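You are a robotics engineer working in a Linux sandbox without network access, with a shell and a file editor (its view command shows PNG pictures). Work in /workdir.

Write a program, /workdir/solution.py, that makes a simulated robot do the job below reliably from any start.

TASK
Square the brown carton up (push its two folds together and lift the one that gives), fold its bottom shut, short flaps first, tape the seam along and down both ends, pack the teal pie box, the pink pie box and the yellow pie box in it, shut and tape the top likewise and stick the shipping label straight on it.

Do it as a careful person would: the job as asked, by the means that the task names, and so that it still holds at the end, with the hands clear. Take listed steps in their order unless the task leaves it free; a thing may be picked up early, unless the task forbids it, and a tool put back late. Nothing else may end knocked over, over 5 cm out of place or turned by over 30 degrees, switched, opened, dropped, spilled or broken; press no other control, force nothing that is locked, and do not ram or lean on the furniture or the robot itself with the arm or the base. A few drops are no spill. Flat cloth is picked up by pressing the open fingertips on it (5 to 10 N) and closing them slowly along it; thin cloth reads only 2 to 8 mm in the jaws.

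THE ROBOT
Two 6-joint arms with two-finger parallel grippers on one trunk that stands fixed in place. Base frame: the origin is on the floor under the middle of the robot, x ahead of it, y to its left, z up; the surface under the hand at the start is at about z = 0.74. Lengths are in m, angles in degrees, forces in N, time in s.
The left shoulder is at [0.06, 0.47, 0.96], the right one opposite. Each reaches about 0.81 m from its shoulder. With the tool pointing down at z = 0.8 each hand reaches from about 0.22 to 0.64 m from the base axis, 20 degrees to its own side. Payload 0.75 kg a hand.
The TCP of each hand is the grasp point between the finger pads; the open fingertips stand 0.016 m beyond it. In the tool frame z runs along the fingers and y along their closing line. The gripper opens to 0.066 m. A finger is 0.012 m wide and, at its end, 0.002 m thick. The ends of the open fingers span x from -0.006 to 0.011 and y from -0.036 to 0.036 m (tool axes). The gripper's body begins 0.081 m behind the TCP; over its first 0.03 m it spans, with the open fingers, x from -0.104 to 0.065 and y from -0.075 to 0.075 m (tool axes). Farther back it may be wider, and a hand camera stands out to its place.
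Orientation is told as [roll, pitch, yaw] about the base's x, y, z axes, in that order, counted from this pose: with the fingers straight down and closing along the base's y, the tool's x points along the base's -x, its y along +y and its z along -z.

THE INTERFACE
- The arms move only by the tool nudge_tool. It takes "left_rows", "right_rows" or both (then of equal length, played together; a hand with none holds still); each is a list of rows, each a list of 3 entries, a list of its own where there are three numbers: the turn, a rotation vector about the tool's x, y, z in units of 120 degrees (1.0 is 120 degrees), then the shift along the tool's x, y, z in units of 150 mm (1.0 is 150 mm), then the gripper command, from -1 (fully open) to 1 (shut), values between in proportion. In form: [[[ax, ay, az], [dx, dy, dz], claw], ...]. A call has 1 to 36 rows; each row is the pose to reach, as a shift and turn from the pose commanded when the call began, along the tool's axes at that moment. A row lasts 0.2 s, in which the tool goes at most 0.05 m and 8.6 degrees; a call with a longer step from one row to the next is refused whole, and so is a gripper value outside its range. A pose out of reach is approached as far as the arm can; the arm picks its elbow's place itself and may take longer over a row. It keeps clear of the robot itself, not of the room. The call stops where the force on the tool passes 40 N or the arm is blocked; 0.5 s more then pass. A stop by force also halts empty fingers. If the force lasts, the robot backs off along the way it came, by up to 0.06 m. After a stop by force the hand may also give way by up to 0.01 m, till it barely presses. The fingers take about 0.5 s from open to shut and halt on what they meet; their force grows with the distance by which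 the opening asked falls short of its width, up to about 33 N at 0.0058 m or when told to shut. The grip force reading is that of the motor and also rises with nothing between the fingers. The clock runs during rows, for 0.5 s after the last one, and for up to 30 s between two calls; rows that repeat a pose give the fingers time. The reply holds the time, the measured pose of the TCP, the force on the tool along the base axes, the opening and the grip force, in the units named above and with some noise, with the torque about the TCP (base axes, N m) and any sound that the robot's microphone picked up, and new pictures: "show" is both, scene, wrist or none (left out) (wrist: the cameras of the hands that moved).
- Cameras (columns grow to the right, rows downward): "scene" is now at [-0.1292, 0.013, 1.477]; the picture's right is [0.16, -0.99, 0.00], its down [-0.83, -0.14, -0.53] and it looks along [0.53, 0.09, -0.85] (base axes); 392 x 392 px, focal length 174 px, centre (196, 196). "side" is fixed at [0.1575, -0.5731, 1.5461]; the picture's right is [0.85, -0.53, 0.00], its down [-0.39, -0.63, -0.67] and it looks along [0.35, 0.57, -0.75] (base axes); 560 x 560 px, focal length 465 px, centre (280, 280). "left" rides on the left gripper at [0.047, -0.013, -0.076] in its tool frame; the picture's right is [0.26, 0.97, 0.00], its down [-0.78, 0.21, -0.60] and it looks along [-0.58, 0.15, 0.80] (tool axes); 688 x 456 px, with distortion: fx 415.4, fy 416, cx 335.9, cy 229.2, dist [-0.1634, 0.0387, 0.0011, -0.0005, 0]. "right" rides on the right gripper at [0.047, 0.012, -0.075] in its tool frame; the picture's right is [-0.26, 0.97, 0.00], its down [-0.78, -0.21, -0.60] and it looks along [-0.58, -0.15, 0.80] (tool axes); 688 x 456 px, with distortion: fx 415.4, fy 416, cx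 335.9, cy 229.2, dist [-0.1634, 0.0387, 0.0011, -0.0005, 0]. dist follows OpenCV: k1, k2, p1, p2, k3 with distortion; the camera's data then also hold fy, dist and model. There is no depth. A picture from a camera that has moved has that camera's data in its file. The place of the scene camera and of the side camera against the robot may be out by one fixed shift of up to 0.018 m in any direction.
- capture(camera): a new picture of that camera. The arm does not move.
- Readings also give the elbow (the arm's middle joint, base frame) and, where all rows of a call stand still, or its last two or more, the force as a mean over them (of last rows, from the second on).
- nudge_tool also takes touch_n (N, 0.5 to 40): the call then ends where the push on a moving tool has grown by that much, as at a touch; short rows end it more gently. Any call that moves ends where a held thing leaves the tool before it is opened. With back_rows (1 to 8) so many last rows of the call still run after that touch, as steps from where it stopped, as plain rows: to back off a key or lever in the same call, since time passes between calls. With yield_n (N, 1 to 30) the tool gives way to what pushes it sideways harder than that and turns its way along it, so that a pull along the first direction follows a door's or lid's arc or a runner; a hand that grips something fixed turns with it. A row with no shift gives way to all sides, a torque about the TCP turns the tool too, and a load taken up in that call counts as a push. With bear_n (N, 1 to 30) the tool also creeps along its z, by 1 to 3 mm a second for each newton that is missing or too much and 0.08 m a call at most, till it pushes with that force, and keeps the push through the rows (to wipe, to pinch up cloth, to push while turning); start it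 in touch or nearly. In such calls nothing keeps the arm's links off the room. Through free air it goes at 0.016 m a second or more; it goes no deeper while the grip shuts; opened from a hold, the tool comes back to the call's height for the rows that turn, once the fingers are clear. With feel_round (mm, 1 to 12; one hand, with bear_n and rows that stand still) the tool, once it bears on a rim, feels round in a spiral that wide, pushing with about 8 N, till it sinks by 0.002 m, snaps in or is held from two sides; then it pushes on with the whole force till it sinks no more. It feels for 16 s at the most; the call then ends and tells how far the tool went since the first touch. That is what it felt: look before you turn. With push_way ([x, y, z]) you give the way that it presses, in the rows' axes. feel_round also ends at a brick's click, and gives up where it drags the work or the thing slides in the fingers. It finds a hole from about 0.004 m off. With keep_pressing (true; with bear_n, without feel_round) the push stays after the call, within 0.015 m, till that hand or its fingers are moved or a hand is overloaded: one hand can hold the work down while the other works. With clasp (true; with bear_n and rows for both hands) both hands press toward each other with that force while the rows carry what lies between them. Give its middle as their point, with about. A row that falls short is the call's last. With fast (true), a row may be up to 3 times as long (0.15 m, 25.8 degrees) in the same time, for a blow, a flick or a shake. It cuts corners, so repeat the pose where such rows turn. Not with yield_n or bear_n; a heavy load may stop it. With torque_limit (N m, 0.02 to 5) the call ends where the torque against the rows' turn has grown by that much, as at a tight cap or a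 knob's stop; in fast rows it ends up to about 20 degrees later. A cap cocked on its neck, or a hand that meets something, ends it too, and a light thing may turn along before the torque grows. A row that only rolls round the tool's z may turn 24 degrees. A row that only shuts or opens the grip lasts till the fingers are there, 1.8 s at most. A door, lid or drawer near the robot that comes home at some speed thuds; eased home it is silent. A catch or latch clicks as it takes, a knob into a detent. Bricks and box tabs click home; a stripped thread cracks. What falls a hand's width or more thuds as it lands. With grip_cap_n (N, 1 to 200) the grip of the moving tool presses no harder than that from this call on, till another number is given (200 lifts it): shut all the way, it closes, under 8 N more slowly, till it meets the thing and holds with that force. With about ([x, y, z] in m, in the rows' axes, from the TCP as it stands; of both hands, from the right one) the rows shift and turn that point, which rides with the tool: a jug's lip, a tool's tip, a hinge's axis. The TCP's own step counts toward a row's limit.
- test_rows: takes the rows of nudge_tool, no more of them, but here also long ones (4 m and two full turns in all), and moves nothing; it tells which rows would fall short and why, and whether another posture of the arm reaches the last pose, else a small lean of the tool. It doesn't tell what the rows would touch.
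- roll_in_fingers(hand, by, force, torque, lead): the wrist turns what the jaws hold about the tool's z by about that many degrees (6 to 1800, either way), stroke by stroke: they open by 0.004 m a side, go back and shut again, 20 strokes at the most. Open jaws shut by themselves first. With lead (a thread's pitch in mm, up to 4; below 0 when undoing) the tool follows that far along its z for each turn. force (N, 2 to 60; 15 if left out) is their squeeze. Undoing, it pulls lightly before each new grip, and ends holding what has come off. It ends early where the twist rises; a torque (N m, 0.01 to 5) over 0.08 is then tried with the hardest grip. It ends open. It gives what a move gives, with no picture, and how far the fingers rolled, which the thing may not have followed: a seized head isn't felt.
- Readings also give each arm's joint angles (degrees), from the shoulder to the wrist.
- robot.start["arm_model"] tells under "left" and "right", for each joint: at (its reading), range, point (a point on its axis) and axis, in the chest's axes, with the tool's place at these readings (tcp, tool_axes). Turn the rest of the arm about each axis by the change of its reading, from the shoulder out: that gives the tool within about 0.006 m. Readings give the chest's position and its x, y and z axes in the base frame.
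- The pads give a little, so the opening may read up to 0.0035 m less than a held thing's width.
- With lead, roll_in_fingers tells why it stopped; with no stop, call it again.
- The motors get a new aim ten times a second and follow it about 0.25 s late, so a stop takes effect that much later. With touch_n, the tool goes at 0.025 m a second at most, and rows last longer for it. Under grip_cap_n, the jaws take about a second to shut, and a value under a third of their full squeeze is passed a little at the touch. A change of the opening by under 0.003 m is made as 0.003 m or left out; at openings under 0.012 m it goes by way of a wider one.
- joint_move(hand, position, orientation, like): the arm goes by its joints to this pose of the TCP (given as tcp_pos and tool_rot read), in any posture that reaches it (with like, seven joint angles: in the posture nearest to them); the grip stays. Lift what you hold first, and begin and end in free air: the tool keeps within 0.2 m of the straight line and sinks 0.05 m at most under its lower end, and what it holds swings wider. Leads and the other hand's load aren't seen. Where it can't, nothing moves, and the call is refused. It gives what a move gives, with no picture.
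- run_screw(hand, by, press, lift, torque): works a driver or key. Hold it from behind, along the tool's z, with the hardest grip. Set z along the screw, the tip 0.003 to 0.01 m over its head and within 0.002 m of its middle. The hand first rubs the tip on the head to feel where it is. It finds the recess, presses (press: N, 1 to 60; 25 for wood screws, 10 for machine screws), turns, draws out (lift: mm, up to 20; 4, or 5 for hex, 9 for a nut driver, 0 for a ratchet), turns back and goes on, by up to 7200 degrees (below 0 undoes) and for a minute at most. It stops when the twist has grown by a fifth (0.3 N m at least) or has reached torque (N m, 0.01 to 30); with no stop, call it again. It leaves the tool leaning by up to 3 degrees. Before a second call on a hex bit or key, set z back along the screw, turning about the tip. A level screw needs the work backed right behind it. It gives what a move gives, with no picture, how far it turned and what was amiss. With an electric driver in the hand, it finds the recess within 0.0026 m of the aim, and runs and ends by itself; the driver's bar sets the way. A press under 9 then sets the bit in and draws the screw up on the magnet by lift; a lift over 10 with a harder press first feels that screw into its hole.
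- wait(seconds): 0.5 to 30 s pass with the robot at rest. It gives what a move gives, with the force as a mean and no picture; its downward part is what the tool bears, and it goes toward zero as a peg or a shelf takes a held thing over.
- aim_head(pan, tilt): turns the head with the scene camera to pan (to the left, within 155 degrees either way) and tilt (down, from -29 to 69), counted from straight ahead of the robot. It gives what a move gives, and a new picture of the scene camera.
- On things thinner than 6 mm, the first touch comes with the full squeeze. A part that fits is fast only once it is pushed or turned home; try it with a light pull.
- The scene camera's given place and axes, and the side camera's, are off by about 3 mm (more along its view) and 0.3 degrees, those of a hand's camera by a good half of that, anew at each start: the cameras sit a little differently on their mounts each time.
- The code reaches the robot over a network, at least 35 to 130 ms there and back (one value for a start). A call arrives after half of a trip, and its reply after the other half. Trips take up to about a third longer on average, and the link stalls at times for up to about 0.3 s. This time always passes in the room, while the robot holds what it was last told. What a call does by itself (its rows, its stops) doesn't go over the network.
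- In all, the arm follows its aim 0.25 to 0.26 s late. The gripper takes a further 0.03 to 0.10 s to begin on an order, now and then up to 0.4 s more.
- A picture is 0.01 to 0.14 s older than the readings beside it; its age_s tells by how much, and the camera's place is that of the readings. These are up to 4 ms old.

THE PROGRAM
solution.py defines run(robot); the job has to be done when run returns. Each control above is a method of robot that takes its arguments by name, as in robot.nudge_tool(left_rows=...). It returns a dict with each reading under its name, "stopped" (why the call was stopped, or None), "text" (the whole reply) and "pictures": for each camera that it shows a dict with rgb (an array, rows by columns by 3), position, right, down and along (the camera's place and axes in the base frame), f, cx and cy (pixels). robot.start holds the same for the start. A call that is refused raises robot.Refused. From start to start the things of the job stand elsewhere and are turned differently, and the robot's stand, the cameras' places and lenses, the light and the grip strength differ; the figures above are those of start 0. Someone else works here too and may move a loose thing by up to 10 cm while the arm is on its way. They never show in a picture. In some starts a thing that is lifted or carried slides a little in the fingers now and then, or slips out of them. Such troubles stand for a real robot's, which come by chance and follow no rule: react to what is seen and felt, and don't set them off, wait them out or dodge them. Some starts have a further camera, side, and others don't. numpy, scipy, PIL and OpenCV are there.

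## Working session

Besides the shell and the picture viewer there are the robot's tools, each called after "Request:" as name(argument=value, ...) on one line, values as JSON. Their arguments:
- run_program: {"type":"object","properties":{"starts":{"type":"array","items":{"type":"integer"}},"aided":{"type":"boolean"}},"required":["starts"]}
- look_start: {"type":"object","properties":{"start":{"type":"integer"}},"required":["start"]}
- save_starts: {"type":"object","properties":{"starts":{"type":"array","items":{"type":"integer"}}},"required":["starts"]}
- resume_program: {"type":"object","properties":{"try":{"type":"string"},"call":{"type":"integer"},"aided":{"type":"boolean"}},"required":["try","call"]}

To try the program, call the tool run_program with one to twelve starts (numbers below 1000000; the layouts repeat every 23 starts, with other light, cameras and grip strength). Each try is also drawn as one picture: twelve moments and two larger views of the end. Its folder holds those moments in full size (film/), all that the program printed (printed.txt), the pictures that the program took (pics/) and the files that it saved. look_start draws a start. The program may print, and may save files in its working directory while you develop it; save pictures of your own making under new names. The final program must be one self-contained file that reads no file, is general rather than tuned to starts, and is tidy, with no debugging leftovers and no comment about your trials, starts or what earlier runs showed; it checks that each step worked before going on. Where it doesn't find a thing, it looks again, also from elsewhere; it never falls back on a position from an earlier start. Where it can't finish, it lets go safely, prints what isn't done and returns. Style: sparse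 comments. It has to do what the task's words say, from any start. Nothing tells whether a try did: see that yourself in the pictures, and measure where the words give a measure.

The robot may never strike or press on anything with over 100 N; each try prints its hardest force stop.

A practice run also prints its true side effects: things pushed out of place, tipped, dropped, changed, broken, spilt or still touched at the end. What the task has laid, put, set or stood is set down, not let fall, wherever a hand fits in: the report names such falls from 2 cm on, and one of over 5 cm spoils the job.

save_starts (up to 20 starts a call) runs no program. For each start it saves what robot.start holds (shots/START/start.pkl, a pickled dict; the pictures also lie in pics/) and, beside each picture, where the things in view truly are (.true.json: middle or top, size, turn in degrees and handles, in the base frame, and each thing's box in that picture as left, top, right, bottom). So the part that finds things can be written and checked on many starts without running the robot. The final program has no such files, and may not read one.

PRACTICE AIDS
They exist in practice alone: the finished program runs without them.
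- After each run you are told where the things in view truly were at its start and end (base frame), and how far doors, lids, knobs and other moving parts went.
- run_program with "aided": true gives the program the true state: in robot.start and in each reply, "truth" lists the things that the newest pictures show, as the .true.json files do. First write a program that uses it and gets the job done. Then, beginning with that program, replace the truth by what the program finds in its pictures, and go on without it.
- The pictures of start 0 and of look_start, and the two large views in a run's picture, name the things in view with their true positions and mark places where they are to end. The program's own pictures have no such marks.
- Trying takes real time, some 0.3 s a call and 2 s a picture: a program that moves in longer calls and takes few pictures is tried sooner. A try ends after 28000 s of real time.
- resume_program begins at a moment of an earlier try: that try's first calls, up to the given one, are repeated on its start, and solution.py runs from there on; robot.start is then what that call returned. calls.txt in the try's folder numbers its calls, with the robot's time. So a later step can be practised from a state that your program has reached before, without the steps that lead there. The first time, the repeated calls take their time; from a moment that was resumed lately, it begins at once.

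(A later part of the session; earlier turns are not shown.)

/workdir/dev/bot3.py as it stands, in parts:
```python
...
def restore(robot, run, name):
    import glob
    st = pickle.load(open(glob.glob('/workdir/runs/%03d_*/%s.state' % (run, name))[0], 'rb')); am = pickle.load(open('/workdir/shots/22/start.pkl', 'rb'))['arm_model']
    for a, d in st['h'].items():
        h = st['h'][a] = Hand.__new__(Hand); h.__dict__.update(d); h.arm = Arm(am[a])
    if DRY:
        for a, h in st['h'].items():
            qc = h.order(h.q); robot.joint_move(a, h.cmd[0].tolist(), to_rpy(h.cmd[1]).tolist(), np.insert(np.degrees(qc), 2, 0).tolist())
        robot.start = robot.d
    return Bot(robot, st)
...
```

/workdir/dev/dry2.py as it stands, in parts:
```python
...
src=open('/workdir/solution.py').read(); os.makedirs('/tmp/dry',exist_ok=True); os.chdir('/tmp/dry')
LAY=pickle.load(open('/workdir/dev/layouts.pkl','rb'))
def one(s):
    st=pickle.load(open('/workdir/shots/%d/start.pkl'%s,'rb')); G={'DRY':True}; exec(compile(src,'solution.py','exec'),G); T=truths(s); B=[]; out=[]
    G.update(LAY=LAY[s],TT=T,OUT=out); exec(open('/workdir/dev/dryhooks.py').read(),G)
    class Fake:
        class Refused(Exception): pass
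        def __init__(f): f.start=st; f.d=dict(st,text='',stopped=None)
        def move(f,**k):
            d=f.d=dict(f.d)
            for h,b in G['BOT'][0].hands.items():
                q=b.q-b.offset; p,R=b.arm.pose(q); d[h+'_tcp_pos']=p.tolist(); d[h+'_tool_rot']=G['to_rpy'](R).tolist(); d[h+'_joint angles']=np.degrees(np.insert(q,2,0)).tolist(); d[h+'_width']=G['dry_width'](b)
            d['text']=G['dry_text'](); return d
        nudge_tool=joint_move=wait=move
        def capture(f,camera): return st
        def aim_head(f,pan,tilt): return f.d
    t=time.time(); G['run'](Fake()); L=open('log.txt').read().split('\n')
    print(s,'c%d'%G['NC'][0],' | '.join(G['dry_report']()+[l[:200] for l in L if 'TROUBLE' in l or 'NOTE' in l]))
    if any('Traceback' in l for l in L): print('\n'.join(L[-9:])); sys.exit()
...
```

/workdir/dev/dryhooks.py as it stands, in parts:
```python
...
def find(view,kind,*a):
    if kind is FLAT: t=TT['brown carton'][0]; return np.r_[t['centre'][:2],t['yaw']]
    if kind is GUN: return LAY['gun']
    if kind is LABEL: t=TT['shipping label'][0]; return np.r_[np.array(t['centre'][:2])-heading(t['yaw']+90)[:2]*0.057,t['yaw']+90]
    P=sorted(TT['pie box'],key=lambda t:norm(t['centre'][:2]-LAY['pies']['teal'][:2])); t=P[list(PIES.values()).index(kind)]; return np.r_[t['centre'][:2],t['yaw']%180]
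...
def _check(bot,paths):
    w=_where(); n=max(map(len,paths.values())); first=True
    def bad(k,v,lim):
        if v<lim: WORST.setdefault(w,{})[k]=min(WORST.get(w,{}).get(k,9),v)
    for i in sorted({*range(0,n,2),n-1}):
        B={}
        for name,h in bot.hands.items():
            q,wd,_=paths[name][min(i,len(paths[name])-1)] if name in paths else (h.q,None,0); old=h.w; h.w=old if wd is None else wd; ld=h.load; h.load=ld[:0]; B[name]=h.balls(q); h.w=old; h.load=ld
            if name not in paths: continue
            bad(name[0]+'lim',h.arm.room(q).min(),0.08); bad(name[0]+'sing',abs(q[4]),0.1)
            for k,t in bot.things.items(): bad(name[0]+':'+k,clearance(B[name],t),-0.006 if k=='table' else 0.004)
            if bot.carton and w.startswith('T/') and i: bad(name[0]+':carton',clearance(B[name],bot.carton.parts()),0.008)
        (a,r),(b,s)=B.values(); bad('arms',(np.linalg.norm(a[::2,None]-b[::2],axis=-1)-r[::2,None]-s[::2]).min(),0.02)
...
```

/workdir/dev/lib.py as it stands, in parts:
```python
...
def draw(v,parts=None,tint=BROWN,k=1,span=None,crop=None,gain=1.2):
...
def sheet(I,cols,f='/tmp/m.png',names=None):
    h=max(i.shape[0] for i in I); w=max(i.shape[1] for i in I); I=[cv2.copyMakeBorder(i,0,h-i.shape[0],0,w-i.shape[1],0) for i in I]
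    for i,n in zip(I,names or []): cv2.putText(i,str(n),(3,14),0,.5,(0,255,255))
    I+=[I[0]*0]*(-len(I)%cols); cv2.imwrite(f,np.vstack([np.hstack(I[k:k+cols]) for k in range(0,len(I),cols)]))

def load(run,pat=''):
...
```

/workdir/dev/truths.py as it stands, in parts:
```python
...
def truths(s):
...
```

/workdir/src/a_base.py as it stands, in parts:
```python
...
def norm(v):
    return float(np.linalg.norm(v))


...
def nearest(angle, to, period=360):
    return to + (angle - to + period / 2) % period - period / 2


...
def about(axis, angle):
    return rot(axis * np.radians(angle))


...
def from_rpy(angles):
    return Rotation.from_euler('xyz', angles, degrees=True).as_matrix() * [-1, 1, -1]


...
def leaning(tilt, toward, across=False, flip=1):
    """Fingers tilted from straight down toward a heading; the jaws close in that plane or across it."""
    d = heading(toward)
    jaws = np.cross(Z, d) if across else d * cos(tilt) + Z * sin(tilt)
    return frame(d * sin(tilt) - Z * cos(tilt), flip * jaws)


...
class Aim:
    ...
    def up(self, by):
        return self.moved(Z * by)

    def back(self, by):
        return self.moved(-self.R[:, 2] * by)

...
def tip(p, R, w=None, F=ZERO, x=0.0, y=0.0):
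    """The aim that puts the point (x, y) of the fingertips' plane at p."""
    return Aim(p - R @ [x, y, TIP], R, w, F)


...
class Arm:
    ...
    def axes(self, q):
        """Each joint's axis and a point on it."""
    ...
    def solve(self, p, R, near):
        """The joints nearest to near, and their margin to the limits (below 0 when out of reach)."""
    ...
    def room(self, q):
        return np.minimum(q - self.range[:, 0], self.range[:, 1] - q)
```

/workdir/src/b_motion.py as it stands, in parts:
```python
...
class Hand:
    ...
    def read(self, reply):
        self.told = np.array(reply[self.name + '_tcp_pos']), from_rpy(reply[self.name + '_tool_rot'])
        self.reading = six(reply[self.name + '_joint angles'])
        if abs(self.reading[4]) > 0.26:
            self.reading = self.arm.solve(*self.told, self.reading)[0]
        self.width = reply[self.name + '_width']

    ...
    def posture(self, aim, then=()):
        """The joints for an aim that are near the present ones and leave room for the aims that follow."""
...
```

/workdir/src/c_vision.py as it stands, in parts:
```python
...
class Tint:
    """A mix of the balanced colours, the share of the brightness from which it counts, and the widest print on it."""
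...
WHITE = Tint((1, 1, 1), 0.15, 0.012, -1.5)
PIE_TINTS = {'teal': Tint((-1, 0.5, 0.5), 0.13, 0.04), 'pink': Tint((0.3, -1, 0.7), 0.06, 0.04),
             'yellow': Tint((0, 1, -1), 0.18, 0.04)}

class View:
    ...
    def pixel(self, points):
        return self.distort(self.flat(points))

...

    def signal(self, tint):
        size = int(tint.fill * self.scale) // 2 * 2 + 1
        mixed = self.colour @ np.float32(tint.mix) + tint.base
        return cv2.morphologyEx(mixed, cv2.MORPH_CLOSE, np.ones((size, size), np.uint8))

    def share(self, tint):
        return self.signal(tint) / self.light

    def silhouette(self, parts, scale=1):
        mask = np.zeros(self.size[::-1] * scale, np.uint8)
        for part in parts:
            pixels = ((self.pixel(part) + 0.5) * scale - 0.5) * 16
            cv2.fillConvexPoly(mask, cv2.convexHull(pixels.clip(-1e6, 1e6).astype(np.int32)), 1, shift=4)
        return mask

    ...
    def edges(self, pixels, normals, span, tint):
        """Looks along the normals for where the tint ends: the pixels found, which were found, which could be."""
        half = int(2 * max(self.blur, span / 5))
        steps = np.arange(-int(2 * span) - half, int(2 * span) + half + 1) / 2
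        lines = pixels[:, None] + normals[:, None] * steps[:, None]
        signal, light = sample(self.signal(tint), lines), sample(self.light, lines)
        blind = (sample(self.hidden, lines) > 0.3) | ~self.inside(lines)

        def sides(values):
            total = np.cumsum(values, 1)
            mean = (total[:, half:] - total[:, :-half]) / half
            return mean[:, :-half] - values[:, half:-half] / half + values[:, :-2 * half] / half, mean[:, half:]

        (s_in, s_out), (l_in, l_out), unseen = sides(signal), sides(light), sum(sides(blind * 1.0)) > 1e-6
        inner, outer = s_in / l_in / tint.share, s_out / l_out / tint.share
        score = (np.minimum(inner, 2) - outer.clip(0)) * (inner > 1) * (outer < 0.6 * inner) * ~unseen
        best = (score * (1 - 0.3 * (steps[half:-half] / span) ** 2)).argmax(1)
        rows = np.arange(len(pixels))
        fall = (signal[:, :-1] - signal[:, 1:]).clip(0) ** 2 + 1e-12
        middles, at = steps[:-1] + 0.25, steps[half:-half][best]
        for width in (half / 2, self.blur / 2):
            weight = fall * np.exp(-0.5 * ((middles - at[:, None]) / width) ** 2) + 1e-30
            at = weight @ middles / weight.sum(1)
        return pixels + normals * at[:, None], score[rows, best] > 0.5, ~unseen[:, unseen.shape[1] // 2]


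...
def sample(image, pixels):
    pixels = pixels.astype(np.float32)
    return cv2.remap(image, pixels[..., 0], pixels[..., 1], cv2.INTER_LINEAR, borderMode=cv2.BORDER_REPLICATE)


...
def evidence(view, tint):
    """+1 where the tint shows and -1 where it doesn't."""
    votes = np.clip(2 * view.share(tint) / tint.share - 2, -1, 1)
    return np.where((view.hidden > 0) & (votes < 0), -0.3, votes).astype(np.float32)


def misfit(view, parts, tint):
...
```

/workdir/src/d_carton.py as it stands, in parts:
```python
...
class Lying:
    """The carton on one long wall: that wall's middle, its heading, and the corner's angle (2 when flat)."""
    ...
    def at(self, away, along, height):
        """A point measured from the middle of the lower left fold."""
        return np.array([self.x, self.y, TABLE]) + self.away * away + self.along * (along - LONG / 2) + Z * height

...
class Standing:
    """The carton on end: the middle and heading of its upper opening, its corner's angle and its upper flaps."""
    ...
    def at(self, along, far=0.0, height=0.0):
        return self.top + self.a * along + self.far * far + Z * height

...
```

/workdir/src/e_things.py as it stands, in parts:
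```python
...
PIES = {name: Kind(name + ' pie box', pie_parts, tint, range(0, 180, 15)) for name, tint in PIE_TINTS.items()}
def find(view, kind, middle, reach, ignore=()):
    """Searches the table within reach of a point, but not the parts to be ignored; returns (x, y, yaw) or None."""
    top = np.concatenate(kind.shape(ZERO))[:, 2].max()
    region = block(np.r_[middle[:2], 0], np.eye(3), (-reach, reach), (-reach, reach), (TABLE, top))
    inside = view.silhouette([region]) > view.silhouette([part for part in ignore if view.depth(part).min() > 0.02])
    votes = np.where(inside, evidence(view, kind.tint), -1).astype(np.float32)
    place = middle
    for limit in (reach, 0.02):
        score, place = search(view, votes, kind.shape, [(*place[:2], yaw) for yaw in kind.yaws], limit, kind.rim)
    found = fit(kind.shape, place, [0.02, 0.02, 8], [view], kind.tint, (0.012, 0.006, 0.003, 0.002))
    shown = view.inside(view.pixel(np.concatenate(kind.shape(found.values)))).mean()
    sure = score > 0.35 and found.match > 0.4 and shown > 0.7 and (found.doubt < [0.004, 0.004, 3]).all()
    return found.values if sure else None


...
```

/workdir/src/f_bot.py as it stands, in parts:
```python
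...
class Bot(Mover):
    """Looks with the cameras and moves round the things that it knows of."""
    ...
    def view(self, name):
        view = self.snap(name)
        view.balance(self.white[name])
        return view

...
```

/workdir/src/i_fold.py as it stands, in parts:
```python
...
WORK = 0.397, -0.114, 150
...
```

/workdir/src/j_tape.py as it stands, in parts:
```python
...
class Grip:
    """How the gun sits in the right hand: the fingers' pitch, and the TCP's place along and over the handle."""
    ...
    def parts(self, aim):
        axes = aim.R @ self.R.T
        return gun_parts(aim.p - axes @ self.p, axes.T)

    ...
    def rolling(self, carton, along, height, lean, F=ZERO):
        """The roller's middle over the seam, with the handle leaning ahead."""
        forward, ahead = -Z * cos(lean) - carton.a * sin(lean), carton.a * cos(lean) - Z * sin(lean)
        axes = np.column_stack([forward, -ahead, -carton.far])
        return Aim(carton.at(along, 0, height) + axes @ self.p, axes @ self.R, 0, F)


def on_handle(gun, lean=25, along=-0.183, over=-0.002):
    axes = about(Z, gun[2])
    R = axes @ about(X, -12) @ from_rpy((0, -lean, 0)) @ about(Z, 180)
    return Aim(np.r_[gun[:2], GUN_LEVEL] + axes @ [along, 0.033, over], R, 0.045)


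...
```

View /tmp/m.png

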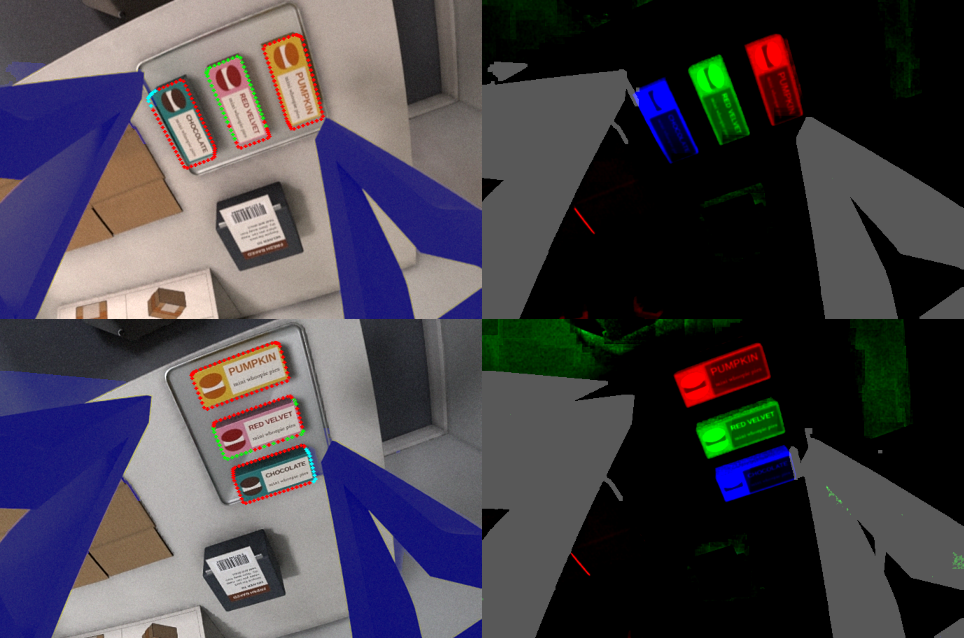

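```bash
cd /workdir && python3 - <<'E'
def sub(f,a,b):
    s=open(f).read(); assert a in s,(f,a); open(f,'w').write(s.replace(a,b,1))
s=open('src/c_vision.py').read(); i=s.index('    def signal'); j=s.index('    def silhouette')
open('src/c_vision.py','w').write(s[:i]+'''    def share(self, tint):
        size = int(tint.fill * self.scale) // 2 * 2 + 1
        share = (self.colour @ np.float32(tint.mix) + tint.base) / self.light
        return cv2.morphologyEx(share, cv2.MORPH_CLOSE, np.ones((size, size), np.uint8))

'''+s[j:])
sub('src/c_vision.py','signal, light = sample(self.signal(tint), lines), sample(self.light, lines)','signal, light = sample(self.share(tint) * self.light, lines), sample(self.light, lines)')
E
cat > /tmp/t13.py <<'E'
exec(open('/workdir/dev/lib.py').read())
_s=search; _f=fit; SC=[0,0]
def search(*a): r=_s(*a); SC[0]=r[0]; return r
def fit(*a): r=_f(*a); SC[1]=r; return r
for s in (22,2,0,9):
  T=truths(s)
  for v,spot in zip(load('067_start%d'%s,'things_left')[:3],((0.44, 0.2), (0.42, 0.29), (0.42, 0.08))):
    m=''
    for k in PIES.values():
        r=find(v,k,spot,0.24,Lying(*v.carton).parts()); pl=SC[1].values; e=min(T['pie box'],key=lambda t:norm(pl[:2]-t['centre'][:2])); m+=' %s %.2f %.2f %s %.0f|'%('-' if r is None else '+',SC[0],SC[1].match,((pl[:2]-e['centre'][:2])*1e3).round().astype(int),nearest(pl[2]-e['yaw'],0,180))
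    print(s,m)
E
python3 /tmp/t13.py
```

```text
22  + 0.66 0.44 [ 3 -7] -0| + 0.43 0.76 [2 2] 1| + 0.39 0.53 [2 4] 0|
22  - 0.03 0.31 [-7  7] -7| - 0.30 0.38 [ 0 -1] -3| + 0.36 0.60 [0 2] 0|
22  + 0.75 0.64 [4 1] 0| + 0.39 0.47 [2 5] -0| - 0.37 0.31 [-5  1] 1|
2  + 0.60 0.69 [2 4] 1| + 0.38 0.57 [0 3] 1| - 0.40 0.38 [2 3] 1|
2  + 0.56 0.57 [2 4] 1| - 0.34 0.48 [0 4] 1| - 0.09 0.62 [0 3] 0|
2  + 0.38 0.81 [1 2] 2| - 0.35 0.47 [-1  3] 1| + 0.37 0.68 [-1  4] 1|
0  - 0.67 0.24 [ 3 -5] -6| + 0.41 0.69 [0 1] 1| + 0.43 0.42 [-1  2] 1|
0  - 0.38 0.18 [ -2 -17] 4| - 0.40 0.30 [ 0 -1] -2| + 0.48 0.60 [-1  0] 1|
0  + 0.71 0.46 [0 1] -0| - 0.42 0.26 [1 2] 2| - 0.34 0.34 [-6  0] 1|
9  - 0.65 0.35 [  7 -12] -1| - 0.35 0.64 [ 5 -3] 0| + 0.42 0.53 [ 5 -1] -0|
9  - 0.10 0.30 [ 11 -16] -0| - 0.22 0.37 [ 5 -9] 0| + 0.35 0.55 [ 6 -2] -0|
9  + 0.73 0.66 [ 3 -2] 0| + 0.39 0.72 [ 1 -2] 0| - 0.32 0.24 [-2 -1] 0|
```

```bash
cd /workdir && sed -i "s/'teal': Tint((-1, 0.5, 0.5), 0.13, 0.04), 'pink': Tint((0.3, -1, 0.7), 0.06, 0.04)/'teal': Tint((-1, 0.5, 0.5), 0.065, 0.05), 'pink': Tint((0.5, -1, 0.5), 0.042, 0.05)/; s/'yellow': Tint((0, 1, -1), 0.18, 0.04)/'yellow': Tint((0, 1, -1), 0.11, 0.05)/" src/c_vision.py && python3 /tmp/t13.py; cat > /tmp/t14.py <<'E'
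exec(open('/workdir/dev/lib.py').read())
I=[]
for s in (0,9):
    v=load('067_start%d'%s,'0055')[0]; t=sorted(truths(s)['pie box'],key=lambda t:t['centre'][1]); c=np.array(t[1]['centre']); u=v.pixel(c).astype(int); cr=lambda im: im[max(0,u[1]-110):u[1]+110,u[0]-150:u[0]+150]
    I+=[cr(draw(v)),cr(np.dstack([(evidence(v,k.tint)*127+127).astype(np.uint8) for k in PIES.values()])),cr(np.dstack([(v.share(replace(k.tint,fill=0))/k.tint.share*80).clip(0,255).astype(np.uint8) for k in PIES.values()]))]
sheet(I,3)
E
python3 /tmp/t14.py
```

```text
22  + 0.87 0.48 [ 3 -6] 0| + 0.90 0.71 [1 1] 1| + 0.87 0.55 [2 4] -0|
22  - 0.29 0.37 [-7 10] -9| - 0.86 0.38 [0 1] -1| + 0.86 0.66 [0 2] 0|
22  + 0.91 0.67 [4 1] 0| + 0.85 0.43 [0 1] 2| + 0.87 0.62 [-3  2] -0|
2  + 0.93 0.69 [2 4] 1| + 0.89 0.66 [1 3] 1| + 0.90 0.45 [2 3] 1|
2  + 0.95 0.64 [2 4] 1| + 0.87 0.60 [1 4] 1| + 0.84 0.53 [1 3] 1|
2  + 0.73 0.81 [1 2] 2| + 0.89 0.67 [1 3] 0| + 0.91 0.71 [-1  4] 1|
0  - 0.79 0.38 [1 0] 0| + 0.81 0.67 [1 0] 2| + 0.80 0.52 [0 2] 1|
0  - 0.67 0.36 [ -3 -17] 4| + 0.79 0.48 [ 1 -5] 1| + 0.78 0.71 [-1  0] 1|
0  + 0.83 0.67 [-2  0] 1| + 0.80 0.69 [-3  0] 2| + 0.72 0.90 [-5  0] 0|
9  + 0.86 0.48 [  2 -12] -0| + 0.90 0.79 [ 4 -3] 0| + 0.85 0.64 [ 5 -2] 0|
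9  + 0.43 0.45 [ -4 -17] 1| + 0.84 0.51 [ 5 -8] 1| + 0.86 0.66 [ 6 -2] -0|
9  + 0.88 0.72 [ 1 -2] -1| + 0.86 0.70 [ 1 -2] 1| + 0.82 0.60 [ 2 -2] -0|
```

View /tmp/m.png

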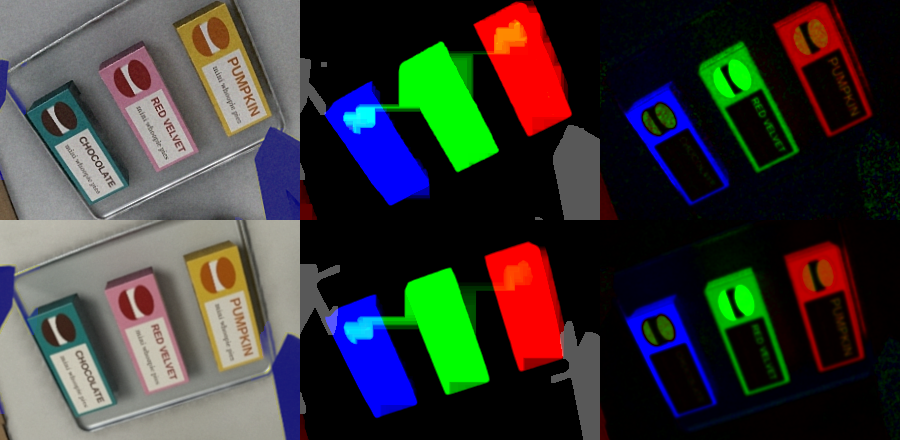

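```bash
cd /workdir && python3 - <<'E'
def sub(f,a,b):
    s=open(f).read(); assert a in s,(f,a); open(f,'w').write(s.replace(a,b,1))
s=open('src/c_vision.py').read(); i=s.index('    def share'); j=s.index('    def silhouette')
open('src/c_vision.py','w').write(s[:i]+'''    def signal(self, tint):
        return self.colour @ np.float32(tint.mix) + tint.base

    def share(self, tint):
        return self.signal(tint) / self.light

'''+s[j:])
sub('src/c_vision.py','sample(self.share(tint) * self.light, lines)','sample(self.signal(tint), lines)')
sub('src/c_vision.py','''    votes = np.clip(2 * view.share(tint) / tint.share - 2, -1, 1)
''','''    votes = np.clip(2 * view.share(tint) / tint.share - 2, -1, 1)
    size = int(tint.fill * view.scale) // 2 * 2 + 1
    votes = cv2.morphologyEx(votes, cv2.MORPH_CLOSE, np.ones((size, size), np.uint8))
''')
sub('src/c_vision.py',"Tint((0.5, -1, 0.5), 0.042, 0.05)","Tint((0.3, -1, 0.7), 0.04, 0.05)")
E
python3 /tmp/t13.py
```

```text
22  + 0.87 0.48 [ 3 -6] 1| + 0.92 0.81 [2 1] 1| + 0.87 0.57 [2 3] -0|
22  - 0.29 0.43 [-3  3] -3| + 0.82 0.41 [0 1] -2| + 0.86 0.88 [-1  2] 0|
22  + 0.91 0.79 [3 2] 0| + 0.85 0.47 [3 3] 0| + 0.87 0.79 [-4  1] 0|
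2  + 0.93 1.00 [1 4] 1| + 0.88 0.83 [0 3] 1| + 0.90 0.47 [2 3] 1|
2  + 0.95 1.00 [1 5] 1| + 0.86 0.79 [1 4] 1| + 0.84 0.91 [1 3] 1|
2  + 0.73 1.00 [1 3] 2| + 0.87 0.81 [0 3] 1| + 0.91 0.76 [0 3] 1|
0  + 0.79 0.46 [-1 -1] 0| + 0.78 0.91 [-1  0] 1| + 0.80 0.78 [-2  0] 1|
0  + 0.67 0.47 [ -1 -13] 1| + 0.76 0.45 [-2  0] -0| + 0.78 0.88 [-2  0] 1|
0  + 0.83 1.00 [-3  1] 1| + 0.78 0.72 [-3  0] 1| + 0.72 0.93 [-5  0] 1|
9  + 0.86 0.52 [  2 -12] 0| + 0.88 0.91 [ 2 -3] -0| + 0.85 0.91 [ 3 -2] 0|
9  - 0.43 0.38 [ 13 -16] 0| - 0.79 0.40 [ 3 -3] -1| + 0.86 0.84 [ 5 -2] -0|
9  + 0.88 1.00 [ 1 -2] -0| + 0.86 0.85 [ 1 -2] 0| + 0.82 0.71 [ 2 -2] 0|
```

```bash
cd /workdir && python3 - <<'E'
def sub(f,a,b):
    s=open(f).read(); assert a in s,(f,a); open(f,'w').write(s.replace(a,b,1))
sub('src/e_things.py','sure = score > 0.35 and found.match > 0.4','sure = score > 0.5 and found.match > 0.33')
sub('dev/dryhooks.py',"bad(name[0]+'lim',h.arm.room(q).min(),0.08)","bad(name[0]+'lim%d'%(h.arm.room(q).argmin()+1),h.arm.room(q).min(),0.08)")
E
cat > /tmp/t15.py <<'E'
exec(open('/workdir/dev/lib.py').read())
st=pickle.load(open('/workdir/shots/22/start.pkl','rb')); bot=Bot(type('R',(),dict(start=st))); L,R=bot.left,bot.right; D=lambda q:np.degrees(q).round().astype(int)
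print(D(L.arm.range).tolist())
f=Lying(.47,-.075,-90,2)
for az in (-3,-8,-13):
  for fl in (-1,1):
    a=tip(f.at(-.125,.125,.005),f.axes@leaning(48,az,flip=fl)); print('holder',az,fl,D(L.posture(a)))
for inv in (1,0):
  c=Standing(*WORK,90,90,90,90,90,inverted=inv); g=Grip(50); A=[g.rolling(c,*k) for k in ((-0.14, 0.035, -15), (-0.12, -0.05, -15), (0, 0.015, 10), (0.12, -0.05, 60))]; q=R.posture(A[0],A)
  for a in A: q=R.arm.solve(a.p,a.R,q)[0]; print(D(q),end=' ')
  print()
LAY=pickle.load(open('/workdir/dev/layouts.pkl','rb'))
for s in (0,14,11,22,18,2,15,4):
  gun=LAY[s]['gun']; m='%d '%s
  for lean,roll in ((25,-12),(25,12),(15,-12),(15,12),(10,0)):
    ax=about(Z,gun[2]); a=replace(on_handle(gun),R=ax@about(X,roll)@from_rpy((0,-lean,0))@about(Z,180)); P=[a.back(.07),a,a.up(.05),a.up(.1)]; R.q=np.zeros(6); q=R.posture(P[0],P); lim=9; sg=9
    for b in P: q=R.arm.solve(b.p,b.R,q)[0]; lim=min(lim,R.arm.room(q)[3:].min()); sg=min(sg,abs(q[4]))
    m+='| %s l%d s%d '%(D(q)[3:],np.degrees(lim),np.degrees(sg))
  print(m.replace('  ',' '))
E
python3 /tmp/t15.py
```

```text
[[-175, 175], [-104, 70], [2, 178], [-175, 175], [-105, 126], [-175, 175]]
holder -3 -1 [ 77  67  48 126 -62  10]
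holder -3 1 [ 77  67  48 -54  62  10]
holder -8 -1 [ 77  64  55 123 -56  11]
holder -8 1 [ 77  64  55 -57  56  11]
holder -13 -1 [ 76  61  61 120 -50  11]
holder -13 1 [ 76  61  61 -60  50  11]
[ 13  43  20  37  94 -31] [ 15  30  60  39  72 -46] [ 46   1  86   2  52 -18] [ 99  27  90 -72  76  44] 
[ 13  34  51  38  76 -44] [ 15  32  71  42  62 -55] [ 46   2  99   2  38 -19] [ 99  34  93 -75  73  54] 
0 | [ 12 23 133] l42 s7 | [ 35 49 117] l57 s36 | [ -4 35 150] l22 s19 | [ 22 57 129] l46 s43 | [ 7 51 141] l34 s35 
14 | [ 4 18 147] l-1 s2 | [ 38 42 116] l58 s28 | [ -9 32 162] l0 s12 | [ 24 49 131] l44 s34 | [ 7 45 147] l27 s27 
11 | [ -7 19 165] l0 s2 | [ 38 38 123] l52 s25 | [168 -33 -9] l7 s15 | [ 24 48 137] l38 s32 | [ 5 45 154] l20 s27 
22 | [152 -25 23] l23 s12 | [ 33 29 144] l30 s16 | [160 -39 14] l14 s22 | [ 22 42 156] l19 s26 | [ 1 45 175] l0 s27 
18 | [ -35  34 -136] l39 s22 | [-161 -23  -6] l14 s8 | [ -22  46 -148] l26 s31 | [-164 -38  -3] l11 s21 | [ -3  47 -166] l9 s30 
2 | [161 -25  6] l13 s10 | [ 32 35 141] l34 s23 | [164 -40  3] l10 s25 | [ 21 48 152] l23 s33 | [ 3 49 168] l7 s33 
15 | [ -9 17 167] l-8 s6 | [ 40 37 120] l55 s24 | [166 -31 -7] l8 s12 | [ 25 46 135] l40 s29 | [ 6 43 154] l20 s23 
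4 | [ -39  33 -128] l46 s20 | [-158 -20  -8] l16 s8 | [ -25  43 -143] l31 s26 | [-162 -34  -5] l12 s15 | [ -3  42 -164] l11 s23 
```

```bash
cd /workdir && ls && wc -l src/* && cat b.sh && cat dev/r.py && cat dev/m2.py && cat dev/hooks.py
```

```text
__pycache__
b.sh
crop.sh
dev
l.sh
lg.sh
mk.sh
pic.sh
pics
runs
shots
solution.py
src
start0
x.sh
  199 src/a_base.py
  260 src/b_motion.py
  283 src/c_vision.py
   88 src/d_carton.py
   85 src/e_things.py
  112 src/f_bot.py
  161 src/g_survey.py
  188 src/h_square.py
  204 src/i_fold.py
  134 src/j_tape.py
  164 src/k_pack.py
   53 src/l_label.py
 1931 total
#!/bin/sh
# b.sh MAIN [dry starts...] : dev build
cd /workdir; m=$1; shift; cat src/*.py dev/hooks.py dev/m2.py $m > solution.py; python3 -m py_compile solution.py && [ -n "$1" ] && python3 dev/dry2.py "$@" 2>&1 | tail -60; true
def run(robot): stages(Bot(Spy(robot)), 'cal', 'label')
STAGES = [('cal', calibrate), ('things', find_things), ('square', square_up), ('over', turn_over), ('shorts', fold_bottom_shorts),
          ('work', bring_to_work), ('tape', shut_and_tape), ('back', turn_back), ('open', open_for_packing),
          *[(c, lambda bot, c=c: pack_pie(bot, c)) for c in PIES], ('ready', ready_top), ('shorts2', fold_top_shorts),
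          ('work2', bring_to_work), ('tape2', shut_and_tape), ('label', stick_label)]
def stages(bot, first, last):
    names = [n for n, _ in STAGES]
    try:
        for n, f in STAGES[names.index(first):names.index(last) + 1]:
            TAG[0] = n; f(bot); keep(bot, n)
    except Trouble as e: log('TROUBLE', TAG[0], e, [f.lineno for f in traceback.extract_tb(e.__traceback__)][1:]); post(bot)
    except Exception: log(traceback.format_exc())
def post(bot):
    if not DRY:
        for c in ('scene', 'left', 'right'): bot.snap(c)
        log('  truth', true_carton(bot))

# ======================= DEV HOOKS =======================
import pickle, time, glob, os, traceback
np.set_printoptions(precision=4, suppress=True, linewidth=200)
DRY = globals().get('DRY', False)
_LOG = open('log.txt', 'w'); _CALLS = open('moves.txt', 'w')
FRESH = set(); QUIET = [0]; SCORES = []; LASTFIT = [None]; NC = [0]; LAST = [None]; TRUTH = {}; T0 = time.time(); TAG = ['start']
def log(*a): print('c%d' % NC[0], *a, file=_LOG, flush=True)
class Spy:
    def __init__(s, r): s.r = r; s.start = r.start; s.Refused = r.Refused
    def __getattr__(s, k):
        def f(**a):
            try: rep = getattr(s.r, k)(**a)
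            except s.r.Refused as e: NC[0] += 1; log('REFUSED', k, e); raise
            NC[0] += 1; LAST[0] = rep
            if k == 'nudge_tool' and TAG[0] != 'cal' and not DRY: print(NC[0], [f.lineno for f in traceback.extract_stack()[-7:-1] if f.name not in ('call', 'send', 'run', 'follow', 'go')], *['%s %s F%s w%.4f' % (h[0], rep[h + '_tcp_pos'], rep[h + '_wrist_force'], rep[h + '_width']) for h in HANDS if h + '_rows' in a], file=_CALLS, flush=True)
            if rep.get('stopped'): log('STOP', rep['stopped'])
            extra = [l for l in rep['text'].split('\n') if l and not l.startswith(('left', 'right', 'chest', 'head', 't:', 'pictures', 'stop'))]
            if extra and k != 'capture': log('  TEXT', [e[:150] for e in extra])
            if k == 'capture':
                T = {}
                for t in rep.get('truth', []): T.setdefault(t['name'].replace('brown carton', 'C').strip(), []).append(t)
                TRUTH.update(T); FRESH.update(T); s.seen = T
            return rep
        return f
_snap = Bot.snap
def snap(self, name):
    v = _snap(self, name)
    if not DRY:
        os.makedirs('v', exist_ok=True); d = dict(v.__dict__); d['rgb'] = cv2.imencode('.png', v.rgb)[1]; d.pop('hidden')
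        pickle.dump(dict(view=d, truth=self.robot.seen, white=self.white, carton=self.carton and self.carton.values), open('v/%04d_%s_%s.pkl' % (NC[0], TAG[0], name), 'wb'))
    return v
Bot.snap = snap
def pack_state(o):
    if isinstance(o, (Hand, Arm, Lying, Standing)) or type(o).__name__ in ('Grip',): return ('@', type(o).__name__, pack_state(o.__dict__))
    if isinstance(o, dict): return {k: pack_state(v) for k, v in o.items()}
    return o
def unpack_state(o):
    if isinstance(o, tuple) and len(o) == 3 and isinstance(o[0], str) and o[0] == '@':
        c = globals()[o[1]]; x = c.__new__(c); x.__dict__.update(unpack_state(o[2])); return x
    if isinstance(o, dict): return {k: unpack_state(v) for k, v in o.items()}
    return o
def keep(bot, name):
    log('KEEP', name, 'real %.0f' % (time.time() - T0))
    pickle.dump((NC[0], pack_state({k: v for k, v in bot.__dict__.items() if k not in ('robot', 'left', 'right')})), open(name + '.state', 'wb'))
def restore(robot, run, name):
    n, d = pickle.load(open(glob.glob('/workdir/runs/%s*/%s.state' % (run, name))[0], 'rb')); NC[0] = n
    bot = Bot.__new__(Bot); bot.__dict__.update(unpack_state(d)); bot.left, bot.right = bot.hands['left'], bot.hands['right']; bot.robot = robot
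    return bot
_fit = fit
def fit(shape, guess, spread, views, *a, **k):
    t = time.time(); f = _fit(shape, guess, spread, views, *a, **k)
    LASTFIT[0] = f
    QUIET[0] or log('  fit', ''.join(v.name[0] for v in views), f.values[:8].round(4), 'sd', f.doubt[:8].round(4) if len(guess) < 9 else '', 'match %.2f n %d %.1fs' % (f.match, f.count, time.time() - t)); return f
def true_carton(bot):
    """(x, y, yaw, corner, flaps) as the truth has it, in the terms of bot.carton."""
    T = {k[1:].strip(): v[0] for k, v in TRUTH.items() if k[0] == 'C' and k in FRESH}
    walls = [T[k]['now'] for k in ('left wall', 'right wall') if k in T] or [180 - T[k]['now'] for k in ('back wall',) if k in T]
    if not walls: return None
    th = np.mean(walls); e = np.array([-cos(th), sin(th), 0]); A, B = [], []
    M = {'': -0.0765 * e, 'back wall': 0.0765 * e, 'left wall': X * 0.1067, 'right wall': -X * 0.1067}
    for k, m in M.items():
        if k in T: A.append(m); B.append(T[k]['centre'])
        for end, sg in (('top', 1), ('bottom', -1)):
            f = (k.split()[0] if k else 'front') + ' %s flap' % end
            if f in T:
                an = T[f]['now']; lg = k in ('', 'back wall'); n = unit(m * Y) if lg else np.sign(m[0]) * np.array([sin(th), cos(th), 0])
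                A.append(m + Z * sg * ((0.0505 if lg else 0.0465) + 0.038 * cos(an)) - n * 0.038 * sin(an)); B.append(T[f]['centre'])
    if len(A) < 4: return None
    A, B = np.array(A), np.array(B); R = Rotation.align_vectors(B - B.mean(0), A - A.mean(0))[0].as_matrix(); c = B.mean(0) - R @ A.mean(0)
    fl = lambda w, end: T.get('%s %s flap' % (w, end), {}).get('now', np.nan)
    if abs(R[2, 2]) < 0.9: p = c + R @ M['']; return np.r_[p[:2], nearest(bearing(-R[:, 0]), -90), th, R[2, 1]]
    end = 'bottom' if R[2, 2] < 0 else 'top'; inv = R[2, 2] < 0
    s = Standing(*c[:2], bearing(R[:, 0]), th if inv else 180 - th, *[fl(w, end) for w in (('back', 'front') if inv else ('front', 'back')) + ('left', 'right')], inverted=inv)
    return np.r_[s.facing(bot.carton.yaw).values, abs(R[2, 2])]
def short(v): return None if v is None else ' '.join('%.0f' % (x * (1000 if i < 2 else 1)) if abs(x) > 1 or i < 2 or x == 0 else '%.2f' % x for i, x in enumerate(v))
_look = look; _refit = refit; _misfit = misfit; _find = find; _touch = Bot.touch; _need = need
def refit(views, guess):
    QUIET[0] = 1; s, c = _refit(views, guess); QUIET[0] = 0; SCORES.append('%.2f' % s); return s, c
def look(bot, *n, **k):
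    SCORES.clear(); FRESH.clear(); old = bot.carton.values
    try: return _look(bot, *n, **k)
    finally: log('look', TAG[0], ','.join(SCORES), '| exp', short(old), '| got', short(bot.carton.values), '| true', DRY or short(true_carton(bot)))
def misfit(*a):
    m = _misfit(*a); QUIET[0] or log('  misfit %.2f' % m); return m
def find(view, kind, *a):
    QUIET[0] = 1; r = _find(view, kind, *a); QUIET[0] = 0; t = None
    if kind is GUN and 'red tape gun' in FRESH: e = TRUTH['red tape gun'][0]; t = np.r_[(e['centre'] + about(Z, e['yaw']) @ [.1425, -.05, 0])[:2], e['yaw']]
    if kind is LABEL and 'shipping label' in FRESH: e = TRUTH['shipping label'][0]; t = np.r_[(e['centre'] - heading(e['yaw'] + 90) * 0.057)[:2], e['yaw'] + 90]
    if 'pie' in kind.name and 'pie box' in FRESH and r is not None: e = min(TRUTH['pie box'], key=lambda e: norm(r[:2] - e['centre'][:2])); t = np.r_[e['centre'][:2], nearest(e['yaw'], r[2], 180)]
    log('find', kind.name, short(r), 'm%.2f' % LASTFIT[0].match, '| err', None if t is None or r is None else short(r - t)); return r
def touch(self, *a, **k):
    r = _touch(self, *a, **k); log('  touch', {n[0]: round(float(o @ unit(k[n].F)) * 1e3, 1) for n, o in zip(k, r)}); return r
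Bot.touch = touch
```

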